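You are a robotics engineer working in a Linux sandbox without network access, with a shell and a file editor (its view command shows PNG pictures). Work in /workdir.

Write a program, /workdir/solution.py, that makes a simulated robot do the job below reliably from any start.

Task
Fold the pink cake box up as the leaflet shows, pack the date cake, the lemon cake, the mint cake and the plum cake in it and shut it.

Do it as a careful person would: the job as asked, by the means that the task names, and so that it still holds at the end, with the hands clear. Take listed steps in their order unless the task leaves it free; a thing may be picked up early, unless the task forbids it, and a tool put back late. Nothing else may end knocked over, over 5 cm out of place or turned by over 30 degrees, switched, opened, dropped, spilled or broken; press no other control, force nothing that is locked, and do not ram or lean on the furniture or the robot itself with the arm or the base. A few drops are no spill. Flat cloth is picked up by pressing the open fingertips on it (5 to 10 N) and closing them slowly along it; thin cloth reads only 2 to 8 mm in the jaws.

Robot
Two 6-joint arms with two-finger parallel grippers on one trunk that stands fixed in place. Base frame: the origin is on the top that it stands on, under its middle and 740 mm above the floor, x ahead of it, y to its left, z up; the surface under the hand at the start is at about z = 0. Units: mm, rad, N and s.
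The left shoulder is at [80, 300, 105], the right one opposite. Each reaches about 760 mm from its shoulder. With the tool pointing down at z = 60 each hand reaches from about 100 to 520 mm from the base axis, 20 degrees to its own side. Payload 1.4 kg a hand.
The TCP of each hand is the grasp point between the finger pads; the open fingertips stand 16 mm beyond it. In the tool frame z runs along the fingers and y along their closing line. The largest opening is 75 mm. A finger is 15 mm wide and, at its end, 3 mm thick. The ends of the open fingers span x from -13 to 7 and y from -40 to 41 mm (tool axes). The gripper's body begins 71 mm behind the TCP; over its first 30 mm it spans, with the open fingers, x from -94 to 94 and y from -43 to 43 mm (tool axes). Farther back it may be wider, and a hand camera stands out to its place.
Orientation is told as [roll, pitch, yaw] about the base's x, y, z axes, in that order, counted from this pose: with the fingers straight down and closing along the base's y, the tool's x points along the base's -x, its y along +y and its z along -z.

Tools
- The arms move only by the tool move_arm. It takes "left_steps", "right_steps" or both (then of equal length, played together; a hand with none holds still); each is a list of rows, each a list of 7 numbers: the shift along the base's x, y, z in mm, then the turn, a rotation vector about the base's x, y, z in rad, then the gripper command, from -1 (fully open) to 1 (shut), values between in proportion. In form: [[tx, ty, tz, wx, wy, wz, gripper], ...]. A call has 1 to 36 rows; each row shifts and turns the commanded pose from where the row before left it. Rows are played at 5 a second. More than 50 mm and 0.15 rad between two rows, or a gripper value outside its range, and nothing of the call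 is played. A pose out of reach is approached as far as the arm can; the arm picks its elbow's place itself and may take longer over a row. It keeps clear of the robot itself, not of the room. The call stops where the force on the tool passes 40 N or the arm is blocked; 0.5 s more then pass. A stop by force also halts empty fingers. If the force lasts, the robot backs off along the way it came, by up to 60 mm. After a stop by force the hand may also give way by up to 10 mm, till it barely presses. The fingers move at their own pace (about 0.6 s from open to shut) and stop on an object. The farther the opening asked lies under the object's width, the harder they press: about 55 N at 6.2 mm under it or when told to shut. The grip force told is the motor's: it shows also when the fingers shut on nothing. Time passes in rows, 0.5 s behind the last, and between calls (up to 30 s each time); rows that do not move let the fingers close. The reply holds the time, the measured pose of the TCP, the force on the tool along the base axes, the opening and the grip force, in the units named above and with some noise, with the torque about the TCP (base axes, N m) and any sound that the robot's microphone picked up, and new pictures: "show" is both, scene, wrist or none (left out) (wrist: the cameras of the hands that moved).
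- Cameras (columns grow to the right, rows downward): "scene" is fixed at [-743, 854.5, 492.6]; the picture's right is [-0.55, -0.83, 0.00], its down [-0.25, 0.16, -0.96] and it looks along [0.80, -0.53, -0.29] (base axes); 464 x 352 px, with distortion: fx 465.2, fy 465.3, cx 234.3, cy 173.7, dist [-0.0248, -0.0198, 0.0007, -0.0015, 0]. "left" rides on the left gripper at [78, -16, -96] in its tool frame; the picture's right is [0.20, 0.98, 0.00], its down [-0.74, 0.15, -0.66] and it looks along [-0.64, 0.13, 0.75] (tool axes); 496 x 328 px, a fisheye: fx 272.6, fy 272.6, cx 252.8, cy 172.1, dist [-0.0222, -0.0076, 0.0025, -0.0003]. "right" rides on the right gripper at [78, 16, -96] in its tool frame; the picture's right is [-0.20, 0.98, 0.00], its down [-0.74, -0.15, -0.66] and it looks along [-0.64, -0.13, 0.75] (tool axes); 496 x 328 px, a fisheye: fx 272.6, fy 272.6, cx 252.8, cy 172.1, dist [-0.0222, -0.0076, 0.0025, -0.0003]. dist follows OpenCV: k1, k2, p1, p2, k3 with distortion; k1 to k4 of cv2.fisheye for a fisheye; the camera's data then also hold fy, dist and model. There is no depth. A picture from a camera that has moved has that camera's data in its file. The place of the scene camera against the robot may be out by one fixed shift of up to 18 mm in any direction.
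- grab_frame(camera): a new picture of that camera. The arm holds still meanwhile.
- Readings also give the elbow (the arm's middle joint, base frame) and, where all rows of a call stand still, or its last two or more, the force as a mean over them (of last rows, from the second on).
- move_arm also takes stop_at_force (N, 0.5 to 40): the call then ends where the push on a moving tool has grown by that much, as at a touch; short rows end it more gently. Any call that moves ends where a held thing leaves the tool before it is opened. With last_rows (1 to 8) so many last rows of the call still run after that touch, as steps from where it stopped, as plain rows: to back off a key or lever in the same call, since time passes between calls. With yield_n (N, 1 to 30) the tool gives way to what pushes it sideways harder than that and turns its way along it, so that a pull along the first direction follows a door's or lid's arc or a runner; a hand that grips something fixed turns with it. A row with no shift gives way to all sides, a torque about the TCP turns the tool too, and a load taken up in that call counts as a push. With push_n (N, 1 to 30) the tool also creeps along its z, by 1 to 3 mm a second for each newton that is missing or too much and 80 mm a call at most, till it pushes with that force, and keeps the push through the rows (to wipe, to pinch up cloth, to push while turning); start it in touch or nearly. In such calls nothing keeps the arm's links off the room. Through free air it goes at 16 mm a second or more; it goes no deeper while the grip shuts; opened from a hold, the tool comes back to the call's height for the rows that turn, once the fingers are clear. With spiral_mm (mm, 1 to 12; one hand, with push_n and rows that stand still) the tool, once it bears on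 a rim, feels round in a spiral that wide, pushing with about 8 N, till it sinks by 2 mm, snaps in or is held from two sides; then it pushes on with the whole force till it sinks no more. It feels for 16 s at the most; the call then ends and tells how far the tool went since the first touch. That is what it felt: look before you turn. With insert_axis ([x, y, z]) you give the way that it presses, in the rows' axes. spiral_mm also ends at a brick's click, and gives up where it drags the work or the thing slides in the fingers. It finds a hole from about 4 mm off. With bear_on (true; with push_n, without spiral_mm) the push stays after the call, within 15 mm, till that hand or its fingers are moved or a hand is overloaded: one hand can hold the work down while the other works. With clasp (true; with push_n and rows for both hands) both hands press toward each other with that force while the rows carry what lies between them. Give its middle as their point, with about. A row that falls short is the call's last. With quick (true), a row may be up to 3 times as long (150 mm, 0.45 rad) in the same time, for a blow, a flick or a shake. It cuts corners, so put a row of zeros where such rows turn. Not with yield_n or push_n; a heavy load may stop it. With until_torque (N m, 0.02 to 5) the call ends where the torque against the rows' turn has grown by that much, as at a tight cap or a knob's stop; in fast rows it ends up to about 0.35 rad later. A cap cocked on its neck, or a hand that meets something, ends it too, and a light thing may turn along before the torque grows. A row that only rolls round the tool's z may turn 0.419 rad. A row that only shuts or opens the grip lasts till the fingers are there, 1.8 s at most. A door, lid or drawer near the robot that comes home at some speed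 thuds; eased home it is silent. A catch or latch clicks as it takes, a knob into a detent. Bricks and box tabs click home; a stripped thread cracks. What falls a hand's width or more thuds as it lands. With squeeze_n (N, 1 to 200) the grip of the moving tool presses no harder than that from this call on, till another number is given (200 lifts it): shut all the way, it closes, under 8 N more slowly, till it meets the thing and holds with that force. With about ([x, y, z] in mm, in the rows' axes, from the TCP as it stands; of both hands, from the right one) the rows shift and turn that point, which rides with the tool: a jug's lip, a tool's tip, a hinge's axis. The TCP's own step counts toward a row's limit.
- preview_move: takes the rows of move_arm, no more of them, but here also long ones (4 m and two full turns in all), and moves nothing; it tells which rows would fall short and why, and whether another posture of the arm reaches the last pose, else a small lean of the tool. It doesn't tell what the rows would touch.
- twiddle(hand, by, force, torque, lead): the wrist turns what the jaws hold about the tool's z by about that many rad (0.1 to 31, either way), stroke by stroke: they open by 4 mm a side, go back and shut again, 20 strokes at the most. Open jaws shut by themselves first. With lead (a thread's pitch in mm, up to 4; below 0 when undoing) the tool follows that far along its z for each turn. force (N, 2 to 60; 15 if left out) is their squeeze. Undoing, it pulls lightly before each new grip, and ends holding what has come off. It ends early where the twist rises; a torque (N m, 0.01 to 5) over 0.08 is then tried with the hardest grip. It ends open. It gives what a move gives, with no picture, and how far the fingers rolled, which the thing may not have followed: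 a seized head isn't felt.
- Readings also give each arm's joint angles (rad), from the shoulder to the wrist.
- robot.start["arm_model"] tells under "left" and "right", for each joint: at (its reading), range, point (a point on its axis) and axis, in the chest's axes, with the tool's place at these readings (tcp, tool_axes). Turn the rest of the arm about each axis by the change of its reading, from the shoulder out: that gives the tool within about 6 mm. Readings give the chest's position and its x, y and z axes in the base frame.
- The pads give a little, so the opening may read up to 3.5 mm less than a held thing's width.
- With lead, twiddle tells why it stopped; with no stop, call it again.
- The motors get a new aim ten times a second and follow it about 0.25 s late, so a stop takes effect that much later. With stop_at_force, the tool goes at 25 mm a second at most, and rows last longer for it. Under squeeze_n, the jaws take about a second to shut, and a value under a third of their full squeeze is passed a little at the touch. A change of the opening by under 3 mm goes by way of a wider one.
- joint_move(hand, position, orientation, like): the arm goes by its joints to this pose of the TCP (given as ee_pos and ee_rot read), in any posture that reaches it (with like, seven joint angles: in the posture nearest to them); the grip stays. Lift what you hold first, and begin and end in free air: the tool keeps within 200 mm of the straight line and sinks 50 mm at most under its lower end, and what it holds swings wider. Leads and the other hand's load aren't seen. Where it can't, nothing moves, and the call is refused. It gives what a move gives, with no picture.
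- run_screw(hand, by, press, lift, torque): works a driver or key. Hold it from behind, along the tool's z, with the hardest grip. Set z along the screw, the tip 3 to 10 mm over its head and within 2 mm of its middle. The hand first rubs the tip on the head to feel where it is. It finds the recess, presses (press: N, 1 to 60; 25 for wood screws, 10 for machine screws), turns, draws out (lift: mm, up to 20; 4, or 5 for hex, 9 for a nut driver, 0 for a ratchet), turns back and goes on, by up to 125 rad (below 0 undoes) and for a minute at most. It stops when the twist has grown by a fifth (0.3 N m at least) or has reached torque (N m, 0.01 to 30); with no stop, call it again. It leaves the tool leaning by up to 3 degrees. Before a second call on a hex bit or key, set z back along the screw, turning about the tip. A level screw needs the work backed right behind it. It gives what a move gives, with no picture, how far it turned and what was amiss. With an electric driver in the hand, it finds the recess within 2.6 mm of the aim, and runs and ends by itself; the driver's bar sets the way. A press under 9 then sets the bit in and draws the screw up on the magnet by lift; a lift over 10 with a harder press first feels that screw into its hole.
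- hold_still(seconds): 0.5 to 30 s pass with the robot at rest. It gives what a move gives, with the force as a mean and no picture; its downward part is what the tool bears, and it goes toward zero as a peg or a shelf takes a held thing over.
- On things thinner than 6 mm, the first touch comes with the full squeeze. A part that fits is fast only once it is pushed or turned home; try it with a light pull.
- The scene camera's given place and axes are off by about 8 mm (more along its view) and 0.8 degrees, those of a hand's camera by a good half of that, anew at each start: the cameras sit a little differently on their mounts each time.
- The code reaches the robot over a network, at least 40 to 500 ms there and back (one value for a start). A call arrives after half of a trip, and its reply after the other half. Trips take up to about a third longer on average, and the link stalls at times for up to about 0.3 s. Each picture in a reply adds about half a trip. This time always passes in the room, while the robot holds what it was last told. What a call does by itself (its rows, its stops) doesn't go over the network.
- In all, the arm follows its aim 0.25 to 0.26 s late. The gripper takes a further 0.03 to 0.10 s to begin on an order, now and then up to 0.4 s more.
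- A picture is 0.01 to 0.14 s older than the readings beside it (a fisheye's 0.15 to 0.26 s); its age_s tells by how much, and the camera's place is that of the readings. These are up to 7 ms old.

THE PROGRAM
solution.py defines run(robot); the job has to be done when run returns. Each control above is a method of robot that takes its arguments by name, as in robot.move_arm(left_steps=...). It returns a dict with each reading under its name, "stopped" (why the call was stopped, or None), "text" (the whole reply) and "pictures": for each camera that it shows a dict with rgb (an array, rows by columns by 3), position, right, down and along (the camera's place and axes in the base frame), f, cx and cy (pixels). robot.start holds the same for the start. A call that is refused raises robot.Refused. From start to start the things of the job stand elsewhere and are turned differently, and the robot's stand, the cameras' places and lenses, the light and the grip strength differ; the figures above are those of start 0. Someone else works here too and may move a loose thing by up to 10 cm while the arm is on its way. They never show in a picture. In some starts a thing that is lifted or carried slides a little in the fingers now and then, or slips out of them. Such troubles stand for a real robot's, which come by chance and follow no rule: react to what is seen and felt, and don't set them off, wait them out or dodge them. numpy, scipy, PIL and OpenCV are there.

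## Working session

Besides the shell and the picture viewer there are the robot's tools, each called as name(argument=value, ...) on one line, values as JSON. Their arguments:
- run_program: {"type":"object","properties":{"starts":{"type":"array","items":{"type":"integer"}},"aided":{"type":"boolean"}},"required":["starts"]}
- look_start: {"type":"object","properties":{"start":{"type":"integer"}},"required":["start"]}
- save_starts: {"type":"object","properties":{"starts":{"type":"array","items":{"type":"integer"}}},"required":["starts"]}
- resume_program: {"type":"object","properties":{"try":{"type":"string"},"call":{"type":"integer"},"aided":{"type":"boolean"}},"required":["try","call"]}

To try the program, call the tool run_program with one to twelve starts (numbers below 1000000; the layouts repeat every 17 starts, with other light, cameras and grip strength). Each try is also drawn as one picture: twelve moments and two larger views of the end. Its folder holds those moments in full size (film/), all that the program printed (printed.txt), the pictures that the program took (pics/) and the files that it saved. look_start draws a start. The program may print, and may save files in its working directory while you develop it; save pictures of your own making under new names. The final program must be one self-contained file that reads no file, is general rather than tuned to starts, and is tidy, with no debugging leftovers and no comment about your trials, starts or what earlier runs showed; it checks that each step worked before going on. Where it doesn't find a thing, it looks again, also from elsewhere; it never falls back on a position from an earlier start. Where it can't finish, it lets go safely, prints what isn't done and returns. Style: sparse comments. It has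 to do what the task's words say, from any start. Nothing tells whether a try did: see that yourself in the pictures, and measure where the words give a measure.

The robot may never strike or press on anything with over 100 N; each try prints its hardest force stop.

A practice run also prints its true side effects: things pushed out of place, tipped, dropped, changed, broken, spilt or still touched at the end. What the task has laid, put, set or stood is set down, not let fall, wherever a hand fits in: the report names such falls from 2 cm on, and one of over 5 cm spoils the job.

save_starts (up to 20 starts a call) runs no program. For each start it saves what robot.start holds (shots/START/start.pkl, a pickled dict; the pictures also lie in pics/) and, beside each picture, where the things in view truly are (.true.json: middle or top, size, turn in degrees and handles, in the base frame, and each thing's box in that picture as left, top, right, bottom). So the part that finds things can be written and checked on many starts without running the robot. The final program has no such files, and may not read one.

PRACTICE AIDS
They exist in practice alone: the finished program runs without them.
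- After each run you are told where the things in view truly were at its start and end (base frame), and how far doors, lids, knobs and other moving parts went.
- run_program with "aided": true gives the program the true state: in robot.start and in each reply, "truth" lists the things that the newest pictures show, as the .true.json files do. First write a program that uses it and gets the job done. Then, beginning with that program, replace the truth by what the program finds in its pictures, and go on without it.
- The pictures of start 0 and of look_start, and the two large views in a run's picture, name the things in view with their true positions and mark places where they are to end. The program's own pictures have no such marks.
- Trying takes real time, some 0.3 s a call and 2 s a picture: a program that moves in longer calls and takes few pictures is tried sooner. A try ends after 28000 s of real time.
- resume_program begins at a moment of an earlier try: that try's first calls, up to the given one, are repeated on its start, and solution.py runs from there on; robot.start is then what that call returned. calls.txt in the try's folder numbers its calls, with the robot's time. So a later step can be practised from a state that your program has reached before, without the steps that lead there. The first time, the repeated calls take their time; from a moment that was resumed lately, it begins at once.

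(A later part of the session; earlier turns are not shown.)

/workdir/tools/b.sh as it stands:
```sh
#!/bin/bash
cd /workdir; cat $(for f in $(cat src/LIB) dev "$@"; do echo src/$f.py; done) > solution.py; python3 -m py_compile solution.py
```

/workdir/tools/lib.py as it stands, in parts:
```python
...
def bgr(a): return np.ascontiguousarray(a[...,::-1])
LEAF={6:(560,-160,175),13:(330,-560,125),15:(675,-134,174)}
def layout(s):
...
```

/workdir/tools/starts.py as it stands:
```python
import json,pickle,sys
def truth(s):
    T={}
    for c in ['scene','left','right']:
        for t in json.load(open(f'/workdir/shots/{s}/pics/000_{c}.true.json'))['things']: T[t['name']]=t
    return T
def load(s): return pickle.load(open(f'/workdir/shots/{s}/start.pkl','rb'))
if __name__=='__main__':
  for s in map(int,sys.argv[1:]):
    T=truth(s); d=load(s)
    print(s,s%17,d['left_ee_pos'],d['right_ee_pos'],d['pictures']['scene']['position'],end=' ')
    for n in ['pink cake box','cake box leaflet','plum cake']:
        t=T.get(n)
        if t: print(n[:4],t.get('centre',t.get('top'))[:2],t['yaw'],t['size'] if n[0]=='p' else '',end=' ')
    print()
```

```bash
cd /workdir && sed -i 's/13:(330,-560,125)/13:(220,-560,120)/' tools/lib.py && tools/b.sh t1 && cat src/ways.py && cat tools/p.sh
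```

```text
SPRING, TORQUE = 2.6, 190.0
# name: width, middle along the crease, push on its edge (N)
FLAPS = {'side+': (48, 0, 14.5), 'side-': (48, 0, 14.5), 'front': (99, 0, 10), 'wing+': (38.5, -14, 14.5), 'wing-': (38.5, 14, 14.5), 'tuck': (40, 0, 14.5)}


def lean(t, flip, pitch=0):
    """In a crease's frame: the jaws close across the crease, the fingers point inward by t and toward the camera's side by pitch."""
    return rot(-t * DEG * X) @ rot(np.pi * flip * Z) @ rot(pitch * DEG * Y) @ DOWN


def arc(a):
    return vec(0, np.cos(a * DEG), np.sin(a * DEG)), vec(0, -np.sin(a * DEG), np.cos(a * DEG))


def corner_drop(pitch):
    return 5.4 * abs(np.sin(pitch * DEG))


def half_tip(R, direction):
    return np.abs(direction @ R) @ (5.4, 2, 0)


EDGE_TURNS = [(lean(t, flip, pitch), cost + (t != -7) * 2) for t, flip in product((-7, -2, -13), (0, 1))
              for pitch, cost in ((0, 0), (-15, 0), (-30, 2), (12, 1), (25, 5))]


def nudge_way(w, R, push):
    """The shut fingers come down on the table beside a flat panel; then their overhanging flank presses on its edge."""
    low = half_tip(R, Z) * Z
    down = Way(R).to((0, w + 15, 70)).to((0, w + 15, 20)).to((w + 14) * Y + low, -2 * Z, speed=6)
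    return down, down[-1:].to(w * Y + low, (0, -3, -2), speed=8).to((w + 3) * Y + low, (0, -push / 2, -2)).to(force=(0, -push, -2))[1:]


def pry_way(w, R, push):
    """Friction takes the edge up with the rising fingers until the push on it makes the crease give."""
    foot = vec(0, w + 3, half_tip(R, Z))
    if w > 60:
        way = Way(R).to(foot + 0.7 * w * Z, -push * Y, speed=3).to((0, 10, 0.75 * w), -3 * Y, speed=12).to(force=-3 * Y).to(force=-3 * Y)
    else:
        way = Way(R).to(foot + 0.4 * w * Z, -push * Y, speed=2.5).to(foot + 0.58 * w * Z, -push * Y, speed=1.5).to(force=-push * Y).to(force=-push * Y)
    return way.to((0, w, 0.7 * w), speed=30).to((0, w + 15, 70))


def sweep_way(w, R, start, top):
    """The shut fingers wedge under a raised panel, push it past upright and press it down, stage by stage; then they let it rise."""
    def behind(a, strain):
        out, up = arc(max(a, 85))
        p = w * arc(a)[0] - (13 + max(70 - a, 0) / 8) * out - (1.5 + half_tip(R, up)) * up + 1.5 * Z
        return np.maximum(p, (0, -w, 2 + half_tip(R, Z))), min(SPRING * strain, TORQUE) * w / 48 / (w - 13) * up

    first = behind(start, 0)[0] + 14 * Y
    stages, back = [Way(R).to(first * Y + (w + 20) * Z).to(first, speed=20), Way(R), Way(R)], Way(R)
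    for way, low, high in zip(stages, (start, 100, 50 + top / 2), (100, 50 + top / 2, top)):
        for a in np.linspace(low, high, int((high - low) / 14) + 2)[1:]:
            way.to(*behind(a, a - start), speed=10)
    for strain in 45, 30, 15, 0:
        back.to(*behind(top - 64 + strain, strain), speed=15)
    return stages, back.to((0, 24, w + 25), speed=30)


def spots_on(name, inset=16, step=24):
    corners = np.array(PANELS[name][3])
    low, high = corners.min(0) + inset, corners.max(0) - inset
    xs, ys = (np.linspace(a, b, int((b - a) / step) + 1) for a, b in zip(low, high))
    return np.array([(x, y, CARD) for x in xs for y in ys])


def flap_spots(name, asides):
    spots = np.array([(aside, -inward, CARD) for aside in asides for inward in (25, 45, 65, 85, 105)])
    return apply(crease(name, FLAPS[name][1]), spots), np.abs(spots[:, 0]) / 15


def pry_task(name, angles):
    w, middle, push = FLAPS[name]
    H = crease(name, middle)
    ways = [joined(*nudge_way(w, R, share * push), pry_way(w, R, share * push)).placed(H).offered((R, share * push), cost + 30 * (1 - share))
            for R, cost in EDGE_TURNS for share in (1, 0.85)]
    spots, costs = flap_spots(name, [0])
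    return Task(clear_ways(ways, angles, carried(name)), [dict(angles, **{name: 45})], spots, push * (0.45 * H[:3, 1] - 1.3 * Z), costs)


def sweep_task(name, angles, top):
    w, middle, _ = FLAPS[name]
    H = crease(name, middle)
    ways = []
    for t, pitch, roll in product((15, 30), (0, 20, -20), (0, 90, 180)):
        R = rot(-t * DEG * X) @ rot(pitch * DEG * Y) @ rot(roll * DEG * Z) @ DOWN
        ways.append(joined(*sweep_way(w, R, angles[name], top)[0]).placed(H).offered(R, abs(pitch) / 10 + (roll != 90) * (45 - t) / 10))
    spots, costs = flap_spots(name, range(-50, 51, 25))
    return Task(clear_ways(ways, angles, carried(name)), [dict(angles, **{name: a}) for a in (45, 90, top)], spots, 2 * H[:3, 1] - 14 * Z, costs)


def clear_ways(ways, angles, touched):
    """Those ways that keep the hand off the raised panels that it is not to touch."""
    names, kept = [name for name in raised_panels(angles) if name not in touched], []
    for way in ways:
        gap = (from_panels(hand_spheres(way.poses(), way.openings()), angles, names) - RADII[:-10]).min()
        if gap > -2:
            kept.append(way.offered(way.style, way.cost + max(8 - gap, 0)))
    return kept


def ear_way(name, flip, start, top):
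    """The jaws take an ear from above and turn it, which leaves its side upright; then they lead it back and let go."""
    def turn(way, first, last, upright=86):
        for a in np.linspace(first, last, int(abs(last - first) / 14) + 2):
            T = panel_frames({name: a, PANELS[name][0]: upright})[name] @ grip
            way.to(T[:3, 3], R=T[:3, :3], speed=10)
        return way

    (x, y), out = PANELS[name][1:3]
    grip = pose((x + 38 * out[0], np.sign(y) * 110, CARD / 2), frame(-np.sign(y) * Y, (1 - 2 * flip) * Z))
    there = turn(Way(None, 3).to(shut=True), start, top + 3)[1:]
    back = turn(there[-1:], top, max(top - 60, top / 2), 89)[1:]
    first = there.points[0]
    way = Way(first['R'], 56).to(first['p'] + 55 * Z).to(first['p'], speed=15).to(opening=3).to(shut=True).to().to().to()
    return joined(way, there), back.to(opening=30, shut=False).to().to(back.last['p'] + 55 * Z, speed=20)


EAR_BEND = {'f': 150, 'b': 160}


def ear_task(name, angles):
    now, goal = angles[name], EAR_BEND[name[0]]
    styles = [(flip, now + ahead, top) for flip, ahead, top in product((0, 1), (0, 10 + 12 * (now > 30)), (goal, 125, 100, 75, 50)) if top > 2 * now + 40 or top == goal]
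    ways = [joined(*ear_way(name, *style)).offered(style, (style[2] < goal) * (9 - style[2] / 30) + (style[1] - now) / 12) for style in styles]
    spots = np.vstack([spots_on(panel, 22, 30) for panel in ('base', 'lid', 'back', 'front', 'inner') if panel not in raised_panels(angles)])
    lever = norm(spots - vec(*PANELS[name][1], CARD))
    return Task(clear_ways(ways, angles, (name, 'side' + name[-1])), [angles, dict(angles, **{name: 140})], spots[lever > 100], -14 * Z)


def front_edge(front, bend):
    """The inner wall's edge in the front crease's frame."""
    return 1.5 * Z + 47.5 * arc(front)[0] + 7.5 * arc(front + min(bend, 95))[0] + 44 * arc(front + bend)[0]


def crimp_way(flip, pitch, front, depth=24):
    """The jaws draw the inner wall upright, take it and lead it outward, which breaks the crease of the wall's top."""
    def held(a, tilt, pull):
        p = front_edge(a, 90 + tilt - a) - depth * arc(90 + tilt)[0] + corner_drop(pitch) * Z
        return way.to(p, -pull * arc(a)[1] - 2 * max(pull, 0) * arc(a)[0], R=lean(-tilt, flip, pitch), speed=10)

    first = front_edge(front, 0) + 14 * Y - 18 * Z
    way = Way(lean(0, flip, pitch), 62, 1 - 2 * flip).to(first + 50 * Z).to(first, speed=20)
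    for a in range(int(front) + 10, 65, 15):
        way.to(front_edge(a, 14) - 20 * Z, -2 * Y, speed=12)
    held(76, 0, -3).to(force=-2 * Y, opening=3).to(force=-2 * Y, shut=True).to().to()
    for step in (62, 3, 3), (48, 6, 4), (34, 8, 5), (34, 8, 5), (34, 8, 5), (48, -6, 0):
        held(*step)
    return way.to().to(finger=0, opening=40, shut=False).to().to(way.last['p'] + 50 * Z, speed=25)


def roll_way(flip, pitch, front, bend, depth=24):
    """The inner finger leads the inner wall over and presses it down on the ears."""
    def behind(front, bend):
        out, up = arc(max(front + bend, 85))
        return np.maximum(front_edge(front, bend) - depth * out - 2 * up + 3 * Y + low, (0, -99, 6))

    low = corner_drop(pitch) * Z
    first = behind(front, bend) + 16 * Y
    way = Way(lean(15, flip, pitch), 50, 2 * flip - 1).to(first + 45 * Z).to(first, speed=20)
    for a in np.linspace(front, 86, 4)[1:]:
        way.to(behind(a, bend + 0.3 * (a - front)), -2 * Y, speed=12)
    for y, z, pull, press, opening, t in (-25, 61, -2, 2, 46, 12), (-24, 52, -1, 6, 38, 6), (-16, 50, 2, 8, 34, 4):
        way.to(vec(0, y, z) + low, (0, pull, -press), R=lean(t, flip, pitch), opening=opening, speed=6)
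    return way


def fork_way(flip, pitch):
    """The half open jaws go down over both walls as far as the floor."""
    way = Way(lean(0, flip, pitch), 30, 2 * flip - 1).to((0, -28, 53), (0, -2, -3), speed=6).to((0, -27, 46), -12 * Z)
    return way.to((0, -24, 8), -7 * Z, opening=27).to((0, -23, 6), -7 * Z)


def pinch_way(flip, pitch):
    """The jaws close the double wall; then, with a light grip, they stroke the tabs into their slots; then they press the ridge."""
    R, floor = lean(0, flip, pitch), vec(0, -4, 4 + corner_drop(pitch))
    close = Way(R, 27).to(floor + vec(0, -7, 11)).to().to(floor + 11 * Z, shut=True, opening=9, speed=4).to().to()
    stroke = close[-1:].to().to(floor, -14 * Z, speed=3).to(force=-14 * Z)
    leave = Way(R, 30).to(floor, -6 * Z).to(force=-3 * Z).to(floor + 75 * Z, speed=20)
    return close, stroke, leave


def seat_way(R, opening=0):
    top = vec(0, -5, 50)
    way = Way(R, opening).to(top + 35 * Z).to(top + 8 * Z).to(top, -4 * Z, speed=5)
    return way.to(force=-24 * Z).to(force=-24 * Z).to().to(top + 35 * Z, speed=20)


def seat_task(angles):
    turns = [(rot(t * DEG * X) @ rot(pitch * DEG * Y) @ rot(roll * DEG * Z) @ DOWN, (abs(t) + abs(pitch)) / 6) for t, pitch, roll in product((0, 12, -12), (0, 15, -15), (90, 270))]
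    return Task([seat_way(R).placed(crease('front')).offered(R, cost) for R, cost in turns], [angles])


def front_task(make, angles):
    H = crease('front')
    ways = [make(flip, pitch).placed(H).offered((flip, pitch), abs(pitch + 10) / 10)
            for flip in (0, 1) for pitch in (0, 15, 30, -15, -30)]
    spots = np.vstack([spots_on('base', 30, 22), spots_on('lid', 30, 30)])
    return Task(clear_ways(ways, angles, ('front', 'top', 'inner', 'fear+', 'fear-')), [angles, dict(angles, front=90, top=90, inner=0)],
                spots, 2 * X - 16 * Z, np.abs(spots[:, 1]) / 20 + np.clip(-spots[:, 0], 0, 90) / 15)


def wall_grip(name, along, t, flip, pitch):
    """The fingertips' pose when the jaws hold a raised wall from above."""
    return crease(name, along) @ pose((0, -4 * (name == 'front'), 25), lean(t, flip, pitch))


def tilt_way(grip, top):
    """The jaws take a wall and tilt the tray about the back wall's crease, which breaks it; then they set the tray down."""
    def turn(way, first, last):
        for a in np.linspace(first, last, 7):
            T = turn_about(vec(-86.5, 0, 1.5), -a * DEG * Y) @ grip
            way.to(T[:3, 3], R=rot(-min(a / 4, 3) * DEG * Y) @ T[:3, :3], speed=12)
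        return way

    tip = grip[:3, 3]
    there = turn(Way(grip[:3, :3], 50).to(tip + 55 * Z).to(tip, speed=12).to(opening=12).to(shut=True).to().to().to(), 0, top)
    return there, turn(there[-1:], top, 0).to().to(opening=50, shut=False).to().to(tip + 55 * Z, speed=20)


def tilt_task(angles):
    places = ('front', 0), ('side+', -35), ('side-', 35)
    styles = [(wall_grip(*place, 0, flip, pitch), top) for place, flip, pitch, top in product(places, (0, 1), (0, 20, -20), (62, 50))]
    ways = [joined(*tilt_way(*style)).offered(style, (62 - style[1]) / 3) for style in styles]
    return Task(ways, [angles])


def push_way(style, lid, first, last, force=0.0):
    """The shut fingers go along behind the lid while its angle and the back wall's together go from first to last."""
    (bearing, tilts, roll), way = style, Way()
    for total in np.linspace(first, last, int(abs(last - first) / 10) + 2):
        F = panel_frames({'back': min(total - lid, 90), 'lid': max(total - 90, lid)})['lid']
        R = rot(bearing * DEG * Z) @ rot(-np.interp(total, (45, 160), tilts) * DEG * Y) @ rot(roll * DEG * Z) @ DOWN
        p = apply(F, vec(np.interp(total, (115, 160), (-268, -220)), np.interp(total, (40, 90), (-45, -15)) * np.sin(bearing * DEG), 0))
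        sunk = half_tip(R, F[:3, 2]) + 35 * max(0.1 - R[:, 2] @ F[:3, 2], 0)
        way.to(p - sunk * F[:3, 2], force * F[:3, 2], R=R, speed=15)
    return way


def reach_behind(style, angles, last):
    way = push_way(style, angles['lid'], angles['back'] + angles['lid'] - 6, last, 0.8)
    first = way.points[0]
    return joined(Way(first['R']).to(first['p'] - 60 * first['R'][:, 2]), way)


def raise_way(style, angles):
    back = push_way(style, angles['lid'], 120, 45)
    return reach_behind(style, angles, 120), back.to(back.last['p'] - 40 * back.last['R'][:, 2])


PUSHES = list(product((0, 30, -30, 55, -55, 80, -80), ((70, 45), (65, 20), (40, 15)), (0, 90, -90)))


def raise_task(angles):
    ways = [joined(*raise_way(style, angles)).offered(style, abs(style[0]) / 25) for style in PUSHES]
    spots = spots_on('base', 30, 22)
    return Task(ways, [angles, dict(angles, back=60), dict(angles, back=90), dict(angles, back=90, lid=30)], spots[spots[:, 0] < 50], -12 * Z)


def guide_way(R, lid, tuck):
    """The fingertips push the tuck flap in above the front wall and go down with it."""
    def against(lid, angle):
        F = panel_frames({'back': 90, 'lid': lid, 'tuck': angle})['tuck']
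        return apply(F, vec(-322, -15 * R[1, 2], -half_tip(R, F[:3, 2]))), (angle > tuck) * (10 + SPRING * (angle - tuck)) / 25 * F[:3, 2]

    first = against(lid, tuck)[0]
    return Way(R).to(first + 40 * X).to(first + 8 * X).to(*against(lid, 102), speed=4).to(*against(80, 102))


def shut_task(angles):
    ways = [reach_behind(style, angles, 180).to(force=-8 * Z).offered(style, abs(style[0]) / 25) for style in PUSHES]
    task = Task(ways, [angles, dict(angles, back=90)], vec(70, 0, 60)[None], -3 * X)
    turns = [rot(t * DEG * Y) @ rot(pitch * DEG * X) @ rot(roll * DEG * Z) @ DOWN
             for (t, roll), pitch in product(((18, 0), (28, 0), (30, 90), (30, -90), (42, 90), (42, -90)), (0, 25, -25, 45, -45))]
    task.holds = np.array([pose((68 + half_tip(R, X), -15 * R[1, 2], 57 + half_tip(R, Z)), R) @ pose(-TIP) for R in turns])
    return task
#!/bin/bash
# printed output of all starts of the last run (or run $R), filtered by grep pattern $1
cd /workdir; n=${R:-$(ls -d runs/* | sort -V | tail -1 | sed 's/runs.//;s/_.*//')}; date +%H:%M
for d in runs/${n}_start${S:-*}; do echo "## $d"; grep -v '^ *$' $d/printed.txt | grep -E "${1:-.}" | cut -c1-${W:-150} | tail -${N:-60}; done
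```

run_program(starts=[0,1,5,7], aided=true)

```text
start 0: the program ran to its end; ended at 1923 s after 607 calls; force stops 0; side effects: none; picture: runs/110_start0/film.png
truly, at the start (base frame, mm): pink cake box middle [216.0, 151.0, 2.0], turned 114.0 degrees; date cake middle [523.0, 265.0, 20.0], turned -136.0 degrees; lemon cake middle [455.0, 206.0, 20.0], turned -140.0 degrees; mint cake middle [513.0, 138.0, 20.0], turned -136.0 degrees; plum cake middle [582.0, 196.0, 20.0], turned -148.0 degrees; pink cake box inner wall middle [366.0, 219.0, 2.0], turned to 0.0 degrees (shut 90.0, open 0.0); cake box leaflet middle [375.0, -181.0, 133.0], turned 167.0 degrees; pink cake box wall top middle [342.0, 208.0, 2.0], turned to -0.0 degrees (shut 90.0, open 0.0); pink cake box right front ear middle [275.0, 294.0, 2.0], turned to -0.0 degrees (shut 90.0, open 0.0); pink cake box front wall middle [317.0, 197.0, 2.0], turned to -0.0 degrees (shut 90.0, open 0.0); cake board middle [518.0, 201.0, 5.0], turned -140.0 degrees; pink cake box left front ear middle [362.0, 102.0, 2.0], turned to -0.0 degrees (shut 90.0, open 0.0); pink cake box right side middle [172.0, 248.0, 2.0], turned to 0.0 degrees (shut 90.0, open 0.0); pink cake box left side middle [259.0, 55.0, 2.0], turned to 0.0 degrees (shut 90.0, open 0.0); pink cake box right back ear middle [72.0, 202.0, 2.0], turned to 0.0 degrees (shut 90.0, open 0.0); pink cake box left back ear middle [159.0, 10.0, 2.0], turned to 0.0 degrees (shut 90.0, open 0.0)
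truly, at the end (base frame, mm): pink cake box middle [437.0, -66.0, 2.0], turned 39.0 degrees; date cake middle [451.0, -21.0, 14.0], turned 39.0 degrees; pink cake box inside top [436.0, -65.0, 3.0], turned 39.0 degrees; lemon cake middle [497.0, -62.0, 14.0], turned -142.0 degrees; mint cake middle [400.0, -59.0, 14.0], turned 139.0 degrees; plum cake middle [424.0, -120.0, 14.0], turned 138.0 degrees; pink cake box lid flap middle [310.0, 90.0, 174.0], turned to -64.2 degrees (shut 90.0, open 0.0); pink cake box left lid wing middle [289.0, -5.0, 102.0], turned to 93.0 degrees (shut 90.0, open 0.0); pink cake box lid middle [338.0, 56.0, 94.0], turned to 55.0 degrees (shut 90.0, open 0.0); pink cake box left back ear middle [343.0, -38.0, 26.0], turned to 95.8 degrees (shut 90.0, open 0.0); pink cake box left side middle [373.0, -118.0, 26.0], turned to 89.1 degrees (shut 90.0, open 0.0); pink cake box right lid wing middle [409.0, 92.0, 102.0], turned to 85.4 degrees (shut 90.0, open 0.0); pink cake box back wall middle [368.0, 19.0, 9.0], turned to 17.4 degrees (shut 90.0, open 0.0); pink cake box right back ear middle [428.0, 31.0, 26.0], turned to 94.3 degrees (shut 90.0, open 0.0); pink cake box wall top middle [489.0, -131.0, 50.0], turned to 89.3 degrees (shut 90.0, open 0.0); pink cake box right side middle [500.0, -15.0, 26.0], turned to 89.1 degrees (shut 90.0, open 0.0)
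truly, parts that move: pink cake box inner wall turns from 90 (shut) to 0 (open) degrees: 0 at the start, 0 to 106.2 on the way, 89.8 at the end; pink cake box wall top turns from 90 (shut) to 0 (open) degrees: -0 at the start, -0.1 to 93.7 on the way, 89.3 at the end; pink cake box right front ear turns from 90 (shut) to 0 (open) degrees: -0 at the start, -0 to 152.8 on the way, 89.6 at the end; pink cake box front wall turns from 90 (shut) to 0 (open) degrees: -0 at the start, -4.3 to 90.3 on the way, 89.4 at the end; pink cake box left front ear turns from 90 (shut) to 0 (open) degrees: -0 at the start, -0.3 to 142.9 on the way, 89.6 at the end; pink cake box right side turns from 90 (shut) to 0 (open) degrees: 0 at the start, 0 to 132.6 on the way, 89.1 at the end; pink cake box left side turns from 90 (shut) to 0 (open) degrees: 0 at the start, 0 to 134.3 on the way, 89.1 at the end; pink cake box right back ear turns from 90 (shut) to 0 (open) degrees: 0 at the start, 0 to 160.8 on the way, 94.3 at the end

start 1: the program ran to its end; ended at 1375 s after 383 calls; force stops 0; side effects: cake box lid is still touched; picture: runs/110_start1/film.png
truly, at the start (base frame, mm): pink cake box middle [316.0, 192.0, 2.0], turned 103.0 degrees; date cake middle [674.0, 112.0, 20.0], turned 104.0 degrees; pink cake box inside top [314.0, 192.0, 3.0], turned 103.0 degrees; lemon cake middle [659.0, 201.0, 20.0], turned 100.0 degrees; mint cake middle [570.0, 185.0, 20.0], turned 104.0 degrees; plum cake middle [585.0, 97.0, 20.0], turned 92.0 degrees; pink cake box right front ear middle [402.0, 320.0, 2.0], turned to -0.0 degrees (shut 90.0, open 0.0); pink cake box front wall middle [424.0, 217.0, 2.0], turned to -0.0 degrees (shut 90.0, open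 0.0); pink cake box wall top middle [451.0, 223.0, 2.0], turned to -0.0 degrees (shut 90.0, open 0.0); pink cake box inner wall middle [477.0, 230.0, 2.0], turned to 0.0 degrees (shut 90.0, open 0.0); pink cake box right side middle [292.0, 295.0, 2.0], turned to 0.0 degrees (shut 90.0, open 0.0); pink cake box left front ear middle [449.0, 115.0, 2.0], turned to -0.0 degrees (shut 90.0, open 0.0); pink cake box right back ear middle [185.0, 270.0, 2.0], turned to 0.0 degrees (shut 90.0, open 0.0); pink cake box left side middle [340.0, 89.0, 2.0], turned to 0.0 degrees (shut 90.0, open 0.0); cake box leaflet middle [601.0, -169.0, 133.0], turned 166.0 degrees; pink cake box back wall middle [208.0, 167.0, 2.0], turned to -0.0 degrees (shut 90.0, open 0.0)
truly, at the end (base frame, mm): pink cake box middle [253.0, 117.0, 2.0], turned 96.0 degrees; date cake middle [696.0, 91.0, 20.0], turned 120.0 degrees; pink cake box inside top [252.0, 117.0, 3.0], turned 96.0 degrees; lemon cake middle [656.0, 171.0, 20.0], turned 117.0 degrees; mint cake middle [576.0, 132.0, 20.0], turned 120.0 degrees; plum cake middle [615.0, 51.0, 20.0], turned 108.0 degrees; pink cake box back wall middle [143.0, 105.0, 2.0], turned to -0.1 degrees (shut 90.0, open 0.0); pink cake box lid middle [38.0, 94.0, 1.0], turned to 0.1 degrees (shut 90.0, open 0.0); pink cake box left back ear middle [176.0, 50.0, 29.0], turned to 87.7 degrees (shut 90.0, open 0.0); pink cake box left lid wing middle [46.0, -2.0, 2.0], turned to 0.4 degrees (shut 90.0, open 0.0); pink cake box inner wall middle [396.0, 133.0, 31.0], turned to 0.5 degrees (shut 90.0, open 0.0); pink cake box right front ear middle [339.0, 181.0, 26.0], turned to 71.8 degrees (shut 90.0, open 0.0); pink cake box right back ear middle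 [167.0, 163.0, 26.0], turned to 94.4 degrees (shut 90.0, open 0.0); pink cake box wall top middle [388.0, 132.0, 6.0], turned to 71.8 degrees (shut 90.0, open 0.0); pink cake box front wall middle [363.0, 130.0, 2.0], turned to 0.8 degrees (shut 90.0, open 0.0); pink cake box right lid wing middle [25.0, 188.0, 2.0], turned to 0.3 degrees (shut 90.0, open 0.0)
truly, parts that move: pink cake box right front ear turns from 90 (shut) to 0 (open) degrees: -0 at the start, -74.9 to 142.5 on the way, 71.8 at the end; pink cake box front wall turns from 90 (shut) to 0 (open) degrees: -0 at the start, -0.1 to 1.1 on the way, 0.8 at the end; pink cake box wall top turns from 90 (shut) to 0 (open) degrees: -0 at the start, -0 to 114.3 on the way, 71.8 at the end; pink cake box inner wall turns from 90 (shut) to 0 (open) degrees: 0 at the start, -0.6 to 6.4 on the way, 0.5 at the end; pink cake box right side turns from 90 (shut) to 0 (open) degrees: 0 at the start, 0 to 159.7 on the way, 89.8 at the end; pink cake box left front ear turns from 90 (shut) to 0 (open) degrees: -0 at the start, -8.6 to 152.3 on the way, 88.2 at the end; pink cake box right back ear turns from 90 (shut) to 0 (open) degrees: 0 at the start, -74.9 to 161.8 on the way, 94.4 at the end; pink cake box left side turns from 90 (shut) to 0 (open) degrees: 0 at the start, 0 to 138.7 on the way, 82.1 at the end

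start 5: the program ran to its end; ended at 1339 s after 479 calls; force stops 1, the hardest at 40 N; side effects: none; picture: runs/110_start5/film.png
truly, at the start (base frame, mm): pink cake box middle [365.0, 193.0, 2.0], turned 60.0 degrees; date cake middle [601.0, 187.0, 20.0], turned -45.0 degrees; pink cake box inside top [363.0, 194.0, 3.0], turned 60.0 degrees; lemon cake middle [660.0, 119.0, 20.0], turned -49.0 degrees; mint cake middle [728.0, 178.0, 20.0], turned -45.0 degrees; plum cake middle [669.0, 246.0, 20.0], turned -57.0 degrees; pink cake box right side middle [418.0, 285.0, 2.0], turned to 0.0 degrees (shut 90.0, open 0.0); pink cake box right back ear middle [322.0, 340.0, 2.0], turned to 0.0 degrees (shut 90.0, open 0.0); pink cake box back wall middle [269.0, 249.0, 2.0], turned to -0.0 degrees (shut 90.0, open 0.0); pink cake box right front ear middle [515.0, 228.0, 2.0], turned to -0.0 degrees (shut 90.0, open 0.0); pink cake box front wall middle [461.0, 138.0, 2.0], turned to -0.0 degrees (shut 90.0, open 0.0); cake box leaflet middle [539.0, -149.0, 133.0], turned 177.0 degrees; pink cake box right lid wing middle [223.0, 386.0, 2.0], turned to 0.0 degrees (shut 90.0, open 0.0); pink cake box wall top middle [484.0, 124.0, 2.0], turned to -0.0 degrees (shut 90.0, open 0.0); pink cake box left side middle [312.0, 102.0, 2.0], turned to -0.0 degrees (shut 90.0, open 0.0); pink cake box lid middle [178.0, 301.0, 2.0], turned to 0.0 degrees (shut 90.0, open 0.0)
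truly, at the end (base frame, mm): pink cake box middle [358.0, 156.0, 2.0], turned 110.0 degrees; date cake middle [379.0, 199.0, 14.0], turned -71.0 degrees; pink cake box inside top [356.0, 155.0, 3.0], turned 110.0 degrees; lemon cake middle [396.0, 135.0, 14.0], turned 20.0 degrees; mint cake middle [728.0, 180.0, 20.0], turned -44.0 degrees; plum cake middle [317.0, 167.0, 14.0], turned -164.0 degrees; cake board middle [664.0, 182.0, 5.0], turned -49.0 degrees; pink cake box left lid wing middle [225.0, 27.0, 106.0], turned to 90.7 degrees (shut 90.0, open 0.0); pink cake box wall top middle [437.0, 184.0, 50.0], turned to 88.7 degrees (shut 90.0, open 0.0); pink cake box front wall middle [440.0, 185.0, 26.0], turned to 89.4 degrees (shut 90.0, open 0.0); pink cake box inner wall middle [433.0, 182.0, 26.0], turned to 90.4 degrees (shut 90.0, open 0.0); pink cake box lid flap middle [147.0, 81.0, 166.0], turned to 80.5 degrees (shut 90.0, open 0.0); pink cake box lid middle [188.0, 95.0, 91.0], turned to 9.6 degrees (shut 90.0, open 0.0); pink cake box left back ear middle [300.0, 77.0, 26.0], turned to 94.5 degrees (shut 90.0, open 0.0); pink cake box left side middle [385.0, 79.0, 26.0], turned to 89.2 degrees (shut 90.0, open 0.0); pink cake box right side middle [330.0, 233.0, 26.0], turned to 89.1 degrees (shut 90.0, open 0.0)
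truly, parts that move: pink cake box right side turns from 90 (shut) to 0 (open) degrees: 0 at the start, 0 to 134.4 on the way, 89.1 at the end; pink cake box right back ear turns from 90 (shut) to 0 (open) degrees: 0 at the start, -0.5 to 163.6 on the way, 84.6 at the end; pink cake box back wall turns from 90 (shut) to 0 (open) degrees: -0 at the start, -8.6 to 43.4 on the way, 37.5 at the end; pink cake box right front ear turns from 90 (shut) to 0 (open) degrees: -0 at the start, -0.5 to 152.4 on the way, 89.6 at the end; pink cake box front wall turns from 90 (shut) to 0 (open) degrees: -0 at the start, -5.2 to 90.5 on the way, 89.4 at the end; pink cake box right lid wing turns from 90 (shut) to 0 (open) degrees: 0 at the start, 0 to 155.9 on the way, 91.4 at the end; pink cake box wall top turns from 90 (shut) to 0 (open) degrees: -0 at the start, -0.1 to 94.8 on the way, 88.7 at the end; pink cake box left side turns from 90 (shut) to 0 (open) degrees: -0 at the start, -0 to 134.8 on the way, 89.2 at the end

start 7: the program ran to its end; ended at 1494 s after 461 calls; force stops 1, the hardest at 43 N; side effects: none; picture: runs/110_start7/film.png
truly, at the start (base frame, mm): pink cake box middle [223.0, 171.0, 2.0], turned 86.0 degrees; date cake middle [605.0, 178.0, 20.0], turned -116.0 degrees; pink cake box inside top [222.0, 171.0, 3.0], turned 86.0 degrees; lemon cake middle [560.0, 101.0, 20.0], turned -120.0 degrees; mint cake middle [637.0, 55.0, 20.0], turned -116.0 degrees; plum cake middle [683.0, 133.0, 20.0], turned -128.0 degrees; pink cake box right front ear middle [344.0, 268.0, 2.0], turned to -0.0 degrees (shut 90.0, open 0.0); pink cake box inner wall middle [388.0, 158.0, 2.0], turned to 0.0 degrees (shut 90.0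, open 0.0); pink cake box wall top middle [361.0, 160.0, 2.0], turned to -0.0 degrees (shut 90.0, open 0.0); pink cake box front wall middle [334.0, 162.0, 2.0], turned to -0.0 degrees (shut 90.0, open 0.0); pink cake box right side middle [232.0, 276.0, 2.0], turned to 0.0 degrees (shut 90.0, open 0.0); pink cake box left front ear middle [327.0, 57.0, 2.0], turned to -0.0 degrees (shut 90.0, open 0.0); cake box leaflet middle [639.0, -145.0, 133.0], turned -179.0 degrees; pink cake box right back ear middle [122.0, 285.0, 2.0], turned to 0.0 degrees (shut 90.0, open 0.0); cake board middle [621.0, 117.0, 5.0], turned -120.0 degrees; pink cake box left side middle [215.0, 66.0, 2.0], turned to 0.0 degrees (shut 90.0, open 0.0)
truly, at the end (base frame, mm): pink cake box middle [398.0, 38.0, 2.0], turned 110.0 degrees; pink cake box inside top [397.0, 37.0, 3.0], turned 110.0 degrees; mint cake middle [434.0, 18.0, 14.0], turned -70.0 degrees; plum cake middle [371.0, -3.0, 14.0], turned -160.0 degrees; pink cake box wall top middle [477.0, 66.0, 50.0], turned to 79.7 degrees (shut 90.0, open 0.0); pink cake box inner wall middle [473.0, 65.0, 27.0], turned to 99.3 degrees (shut 90.0, open 0.0); pink cake box front wall middle [480.0, 68.0, 26.0], turned to 89.5 degrees (shut 90.0, open 0.0); pink cake box lid flap middle [469.0, 64.0, 23.0], turned to 85.0 degrees (shut 90.0, open 0.0); pink cake box lid middle [392.0, 35.0, 46.0], turned to 94.7 degrees (shut 90.0, open 0.0); pink cake box left side middle [427.0, -39.0, 26.0], turned to 89.6 degrees (shut 90.0, open 0.0); pink cake box left lid wing middle [421.0, -36.0, 28.0], turned to 90.0 degrees (shut 90.0, open 0.0); pink cake box right front ear middle [458.0, 116.0, 26.0], turned to 89.6 degrees (shut 90.0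, open 0.0); pink cake box right lid wing middle [368.0, 107.0, 28.0], turned to 93.9 degrees (shut 90.0, open 0.0); pink cake box right side middle [370.0, 114.0, 26.0], turned to 89.7 degrees (shut 90.0, open 0.0); cake board middle [621.0, 117.0, 5.0], turned -120.0 degrees; cake box leaflet middle [639.0, -145.0, 133.0], turned -179.0 degrees
truly, parts that move: pink cake box right front ear turns from 90 (shut) to 0 (open) degrees: -0 at the start, -0 to 153.2 on the way, 89.6 at the end; pink cake box inner wall turns from 90 (shut) to 0 (open) degrees: 0 at the start, 0 to 129.8 on the way, 99.3 at the end; pink cake box wall top turns from 90 (shut) to 0 (open) degrees: -0 at the start, -0.5 to 94.3 on the way, 79.7 at the end; pink cake box front wall turns from 90 (shut) to 0 (open) degrees: -0 at the start, -5.3 to 90.5 on the way, 89.5 at the end; pink cake box right side turns from 90 (shut) to 0 (open) degrees: 0 at the start, 0 to 133.6 on the way, 89.7 at the end; pink cake box left front ear turns from 90 (shut) to 0 (open) degrees: -0 at the start, -0 to 145 on the way, 89.6 at the end; pink cake box right back ear turns from 90 (shut) to 0 (open) degrees: 0 at the start, 0 to 163.3 on the way, 89.9 at the end; pink cake box left side turns from 90 (shut) to 0 (open) degrees: 0 at the start, 0 to 132.6 on the way, 89.6 at the end
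```

```bash
cd /workdir && N=70 W=130 tools/p.sh 'DONE|TROUBLE|END|again' | sed 's/{.*//' | awk '{printf "%s | ", $0} /##|END|TROUBLE/ {print ""}'
```

```text
06:34 | ## runs/110_start0 | 
 again fold_flap side+ #70 t175 cpu35  | DONE fold_flap side+ #70 t175 cpu35  |  again fold_flap side- #113 t268 cpu41  | DONE fold_flap side- #113 t268 cpu41  |  again fold_ear fear+ #122 t298 cpu42  | DONE fold_ear fear+ #122 t298 cpu42  |  again fold_ear fear- #131 t330 cpu43  | DONE fold_ear fear- #131 t330 cpu43  |  again fold_ear bear+ #145 t393 cpu61  |  again fold_ear bear+ #164 t497 cpu93  | DONE fold_ear bear+ #164 t497 cpu93  |  again fold_ear bear- #174 t542 cpu98  | DONE fold_ear bear- #174 t542 cpu98  |  again fold_front front #207 t657 cpu111  | DONE fold_front front #207 t657 cpu111  |  again fold_flap wing+ #256 t791 cpu134  | DONE fold_flap wing+ #256 t791 cpu134  |  again fold_flap wing- #304 t932 cpu173  |  again fold_flap wing- #317 t957 cpu174  | DONE fold_flap wing- #317 t957 cpu174  |   TROUBLE #345 the right arm finds no free route ['fold_flap', 'sweep', 'begin', 'approach', 'travel'] | 
 again fold_flap tuck #365 t1094 cpu198  | DONE fold_flap tuck #365 t1094 cpu198  |  again fold_back back #375 t1126 cpu200  |   TROUBLE #384 the right arm finds no free route ['fold_back', 'begin', 'approach', 'travel'] | 
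 again fold_back back #400 t1245 cpu252  | DONE fold_back back #400 t1245 cpu252  |   TROUBLE #403 no place was found where both hands reach the box ['pack', 'arrange', 'arrange'] | 
 again pack 1 #418 t1296 cpu268  | DONE pack 1 #418 t1296 cpu268  |  again pack 2 #428 t1322 cpu270  | DONE pack 2 #428 t1322 cpu270  |  again pack 3 #438 t1348 cpu273  | DONE pack 3 #438 t1348 cpu273  |  again pack 4 #450 t1383 cpu278  | DONE pack 4 #450 t1383 cpu278  |  again shut lid #473 t1490 cpu307  |  again shut lid #498 t1568 cpu320  |   TROUBLE #512 the lid sticks ['shut'] | 
  TROUBLE #535 the lid sticks ['shut'] | 
  TROUBLE #563 the left arm was stopped in row 27 (left hand): the held thing left the tool; the commande ['shut', 'follow', 'play | 
  TROUBLE #575 no place was found where both hands reach the box ['shut', 'arrange', 'arrange'] | 
  TROUBLE #582 no place was found where both hands reach the box ['shut', 'arrange', 'arrange'] | 
  TROUBLE #589 no place was found where both hands reach the box ['shut', 'arrange', 'arrange'] | 
  TROUBLE #600 no place was found where both hands reach the box ['shut', 'arrange', 'arrange'] | 
  TROUBLE #607 no place was found where both hands reach the box ['shut', 'arrange', 'arrange'] | 
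END e | 
## runs/110_start1 | 
 again fold_flap side+ #67 t171 cpu30  |  again fold_flap side+ #86 t217 cpu33  | DONE fold_flap side+ #86 t217 cpu33  |  again fold_flap side- #116 t292 cpu35  |  again fold_flap side- #130 t318 cpu36  | DONE fold_flap side- #130 t318 cpu36  |  again fold_ear fear+ #141 t359 cpu39  | DONE fold_ear fear+ #141 t359 cpu39  |  again fold_ear fear- #153 t404 cpu42  |  again fold_ear fear- #163 t439 cpu43  | DONE fold_ear fear- #163 t439 cpu43  |   TROUBLE #176 on the left, the arm would meet the robot's body ['fold_ear', 'insist', 'follow', 'play'] | 
 again fold_ear bear+ #198 t563 cpu60  |  again fold_ear bear+ #208 t600 cpu62  | DONE fold_ear bear+ #208 t600 cpu62  |  again fold_ear bear- #219 t640 cpu64  | DONE fold_ear bear- #219 t640 cpu64  |  again fold_front front #254 t777 cpu78  |  again fold_front front #268 t843 cpu80  |  again fold_front front #282 t909 cpu83  |  again fold_front front #298 t977 cpu86  |  again fold_front front #312 t1042 cpu88  |  again fold_front front #325 t1105 cpu91  |  again fold_front front #340 t1173 cpu95  |  again fold_front front #356 t1243 cpu99  |  again fold_front front #369 t1308 cpu103  |  again fold_front front #383 t1374 cpu106  | END Traceback (most recent call last): | 
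## runs/110_start5 | 
  TROUBLE #33 the left arm was stopped in row 14 (left hand): the force on the tool passed its limit at  ['fold_flap', 'pry', 'beg | 
 again fold_flap side+ #75 t164 cpu35  | DONE fold_flap side+ #75 t164 cpu35  |  again fold_flap side- #114 t262 cpu52  | DONE fold_flap side- #114 t262 cpu52  |   TROUBLE #117 the left arm finds no free route ['fold_ear', 'begin', 'hold', 'clear_for', 'park', 'travel'] | 
 again fold_ear fear+ #135 t315 cpu61  | DONE fold_ear fear+ #135 t315 cpu61  |  again fold_ear fear- #143 t346 cpu62  |  again fold_ear fear- #150 t372 cpu63  | DONE fold_ear fear- #150 t372 cpu63  |  again fold_ear bear+ #160 t405 cpu64  | DONE fold_ear bear+ #160 t405 cpu64  |  again fold_ear bear- #169 t434 cpu67  |  again fold_ear bear- #178 t467 cpu68  | DONE fold_ear bear- #178 t467 cpu68  |  again fold_front front #204 t558 cpu75  | DONE fold_front front #204 t558 cpu75  |  again fold_flap wing+ #229 t628 cpu84  |  again fold_flap wing+ #261 t706 cpu94  | DONE fold_flap wing+ #261 t706 cpu94  |  again fold_flap wing- #294 t786 cpu101  | DONE fold_flap wing- #294 t786 cpu101  |  again fold_flap tuck #324 t872 cpu124  |  again fold_flap tuck #336 t894 cpu125  | DONE fold_flap tuck #336 t894 cpu125  |  again fold_back back #343 t922 cpu126  |  again fold_back back #356 t1000 cpu159  | DONE fold_back back #356 t1000 cpu159  |  again pack 1 #374 t1044 cpu165  | DONE pack 1 #374 t1044 cpu165  |  again pack 2 #385 t1074 cpu167  | DONE pack 2 #385 t1074 cpu167  |  again pack 3 #395 t1099 cpu171  |  again pack 3 #405 t1122 cpu172  | DONE pack 3 #405 t1122 cpu172  |  again pack 4 #411 t1141 cpu175  |  again pack 4 #417 t1160 cpu176  |  again pack 4 #423 t1176 cpu179  |  again pack 4 #431 t1194 cpu180  |  again pack 4 #439 t1221 cpu185  |  again pack 4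 #447 t1245 cpu188  |  again pack 4 #455 t1272 cpu193  |  again pack 4 #463 t1292 cpu194  |  again pack 4 #471 t1318 cpu197  |  again pack 4 #479 t1338 cpu199  | END Traceback (most recent call last): | 
## runs/110_start7 | 
 again fold_flap side+ #62 t163 cpu31  | DONE fold_flap side+ #62 t163 cpu31  |  again fold_flap side- #98 t271 cpu58  | DONE fold_flap side- #98 t271 cpu58  |  again fold_ear fear+ #108 t309 cpu60  | DONE fold_ear fear+ #108 t309 cpu60  |  again fold_ear fear- #117 t342 cpu62  |  again fold_ear fear- #127 t375 cpu63  | DONE fold_ear fear- #127 t375 cpu63  |  again fold_ear bear+ #138 t419 cpu66  | DONE fold_ear bear+ #138 t419 cpu66  |  again fold_ear bear- #148 t458 cpu68  | DONE fold_ear bear- #148 t458 cpu68  |  again fold_front front #173 t559 cpu75  |   TROUBLE #181 the left arm was stopped in row 7 (left hand): the force on the tool passed its limit at 4 ['fold_front', 'roll_fro | 
 again fold_front front #203 t698 cpu83  | DONE fold_front front #203 t698 cpu83  |  again fold_flap wing+ #243 t819 cpu104  | DONE fold_flap wing+ #243 t819 cpu104  |  again fold_flap wing- #272 t887 cpu108  | DONE fold_flap wing- #272 t887 cpu108  |   TROUBLE #297 the left arm finds no free route ['fold_flap', 'sweep', 'begin', 'approach', 'travel'] | 
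 again fold_flap tuck #319 t1004 cpu124  | DONE fold_flap tuck #319 t1004 cpu124  |  again fold_back back #327 t1040 cpu128  |  again fold_back back #340 t1146 cpu182  | DONE fold_back back #340 t1146 cpu182  |  again pack 1 #350 t1176 cpu185  |  again pack 1 #360 t1205 cpu190  | DONE pack 1 #360 t1205 cpu190  |   TROUBLE #384 the date cake is not to be seen ['pack', 'carry', 'carry', 'find_cake'] | 
DONE pack 2 #389 t1274 cpu202  |  again pack 3 #399 t1300 cpu204  |  again pack 3 #406 t1321 cpu205  |  again pack 3 #416 t1349 cpu209  | DONE pack 3 #416 t1349 cpu209  |  again pack 4 #426 t1374 cpu211  |  again pack 4 #436 t1402 cpu214  | DONE pack 4 #436 t1402 cpu214  |  again shut lid #461 t1493 cpu221  | DONE shut lid #461 t1493 cpu221  | END all done | 
```

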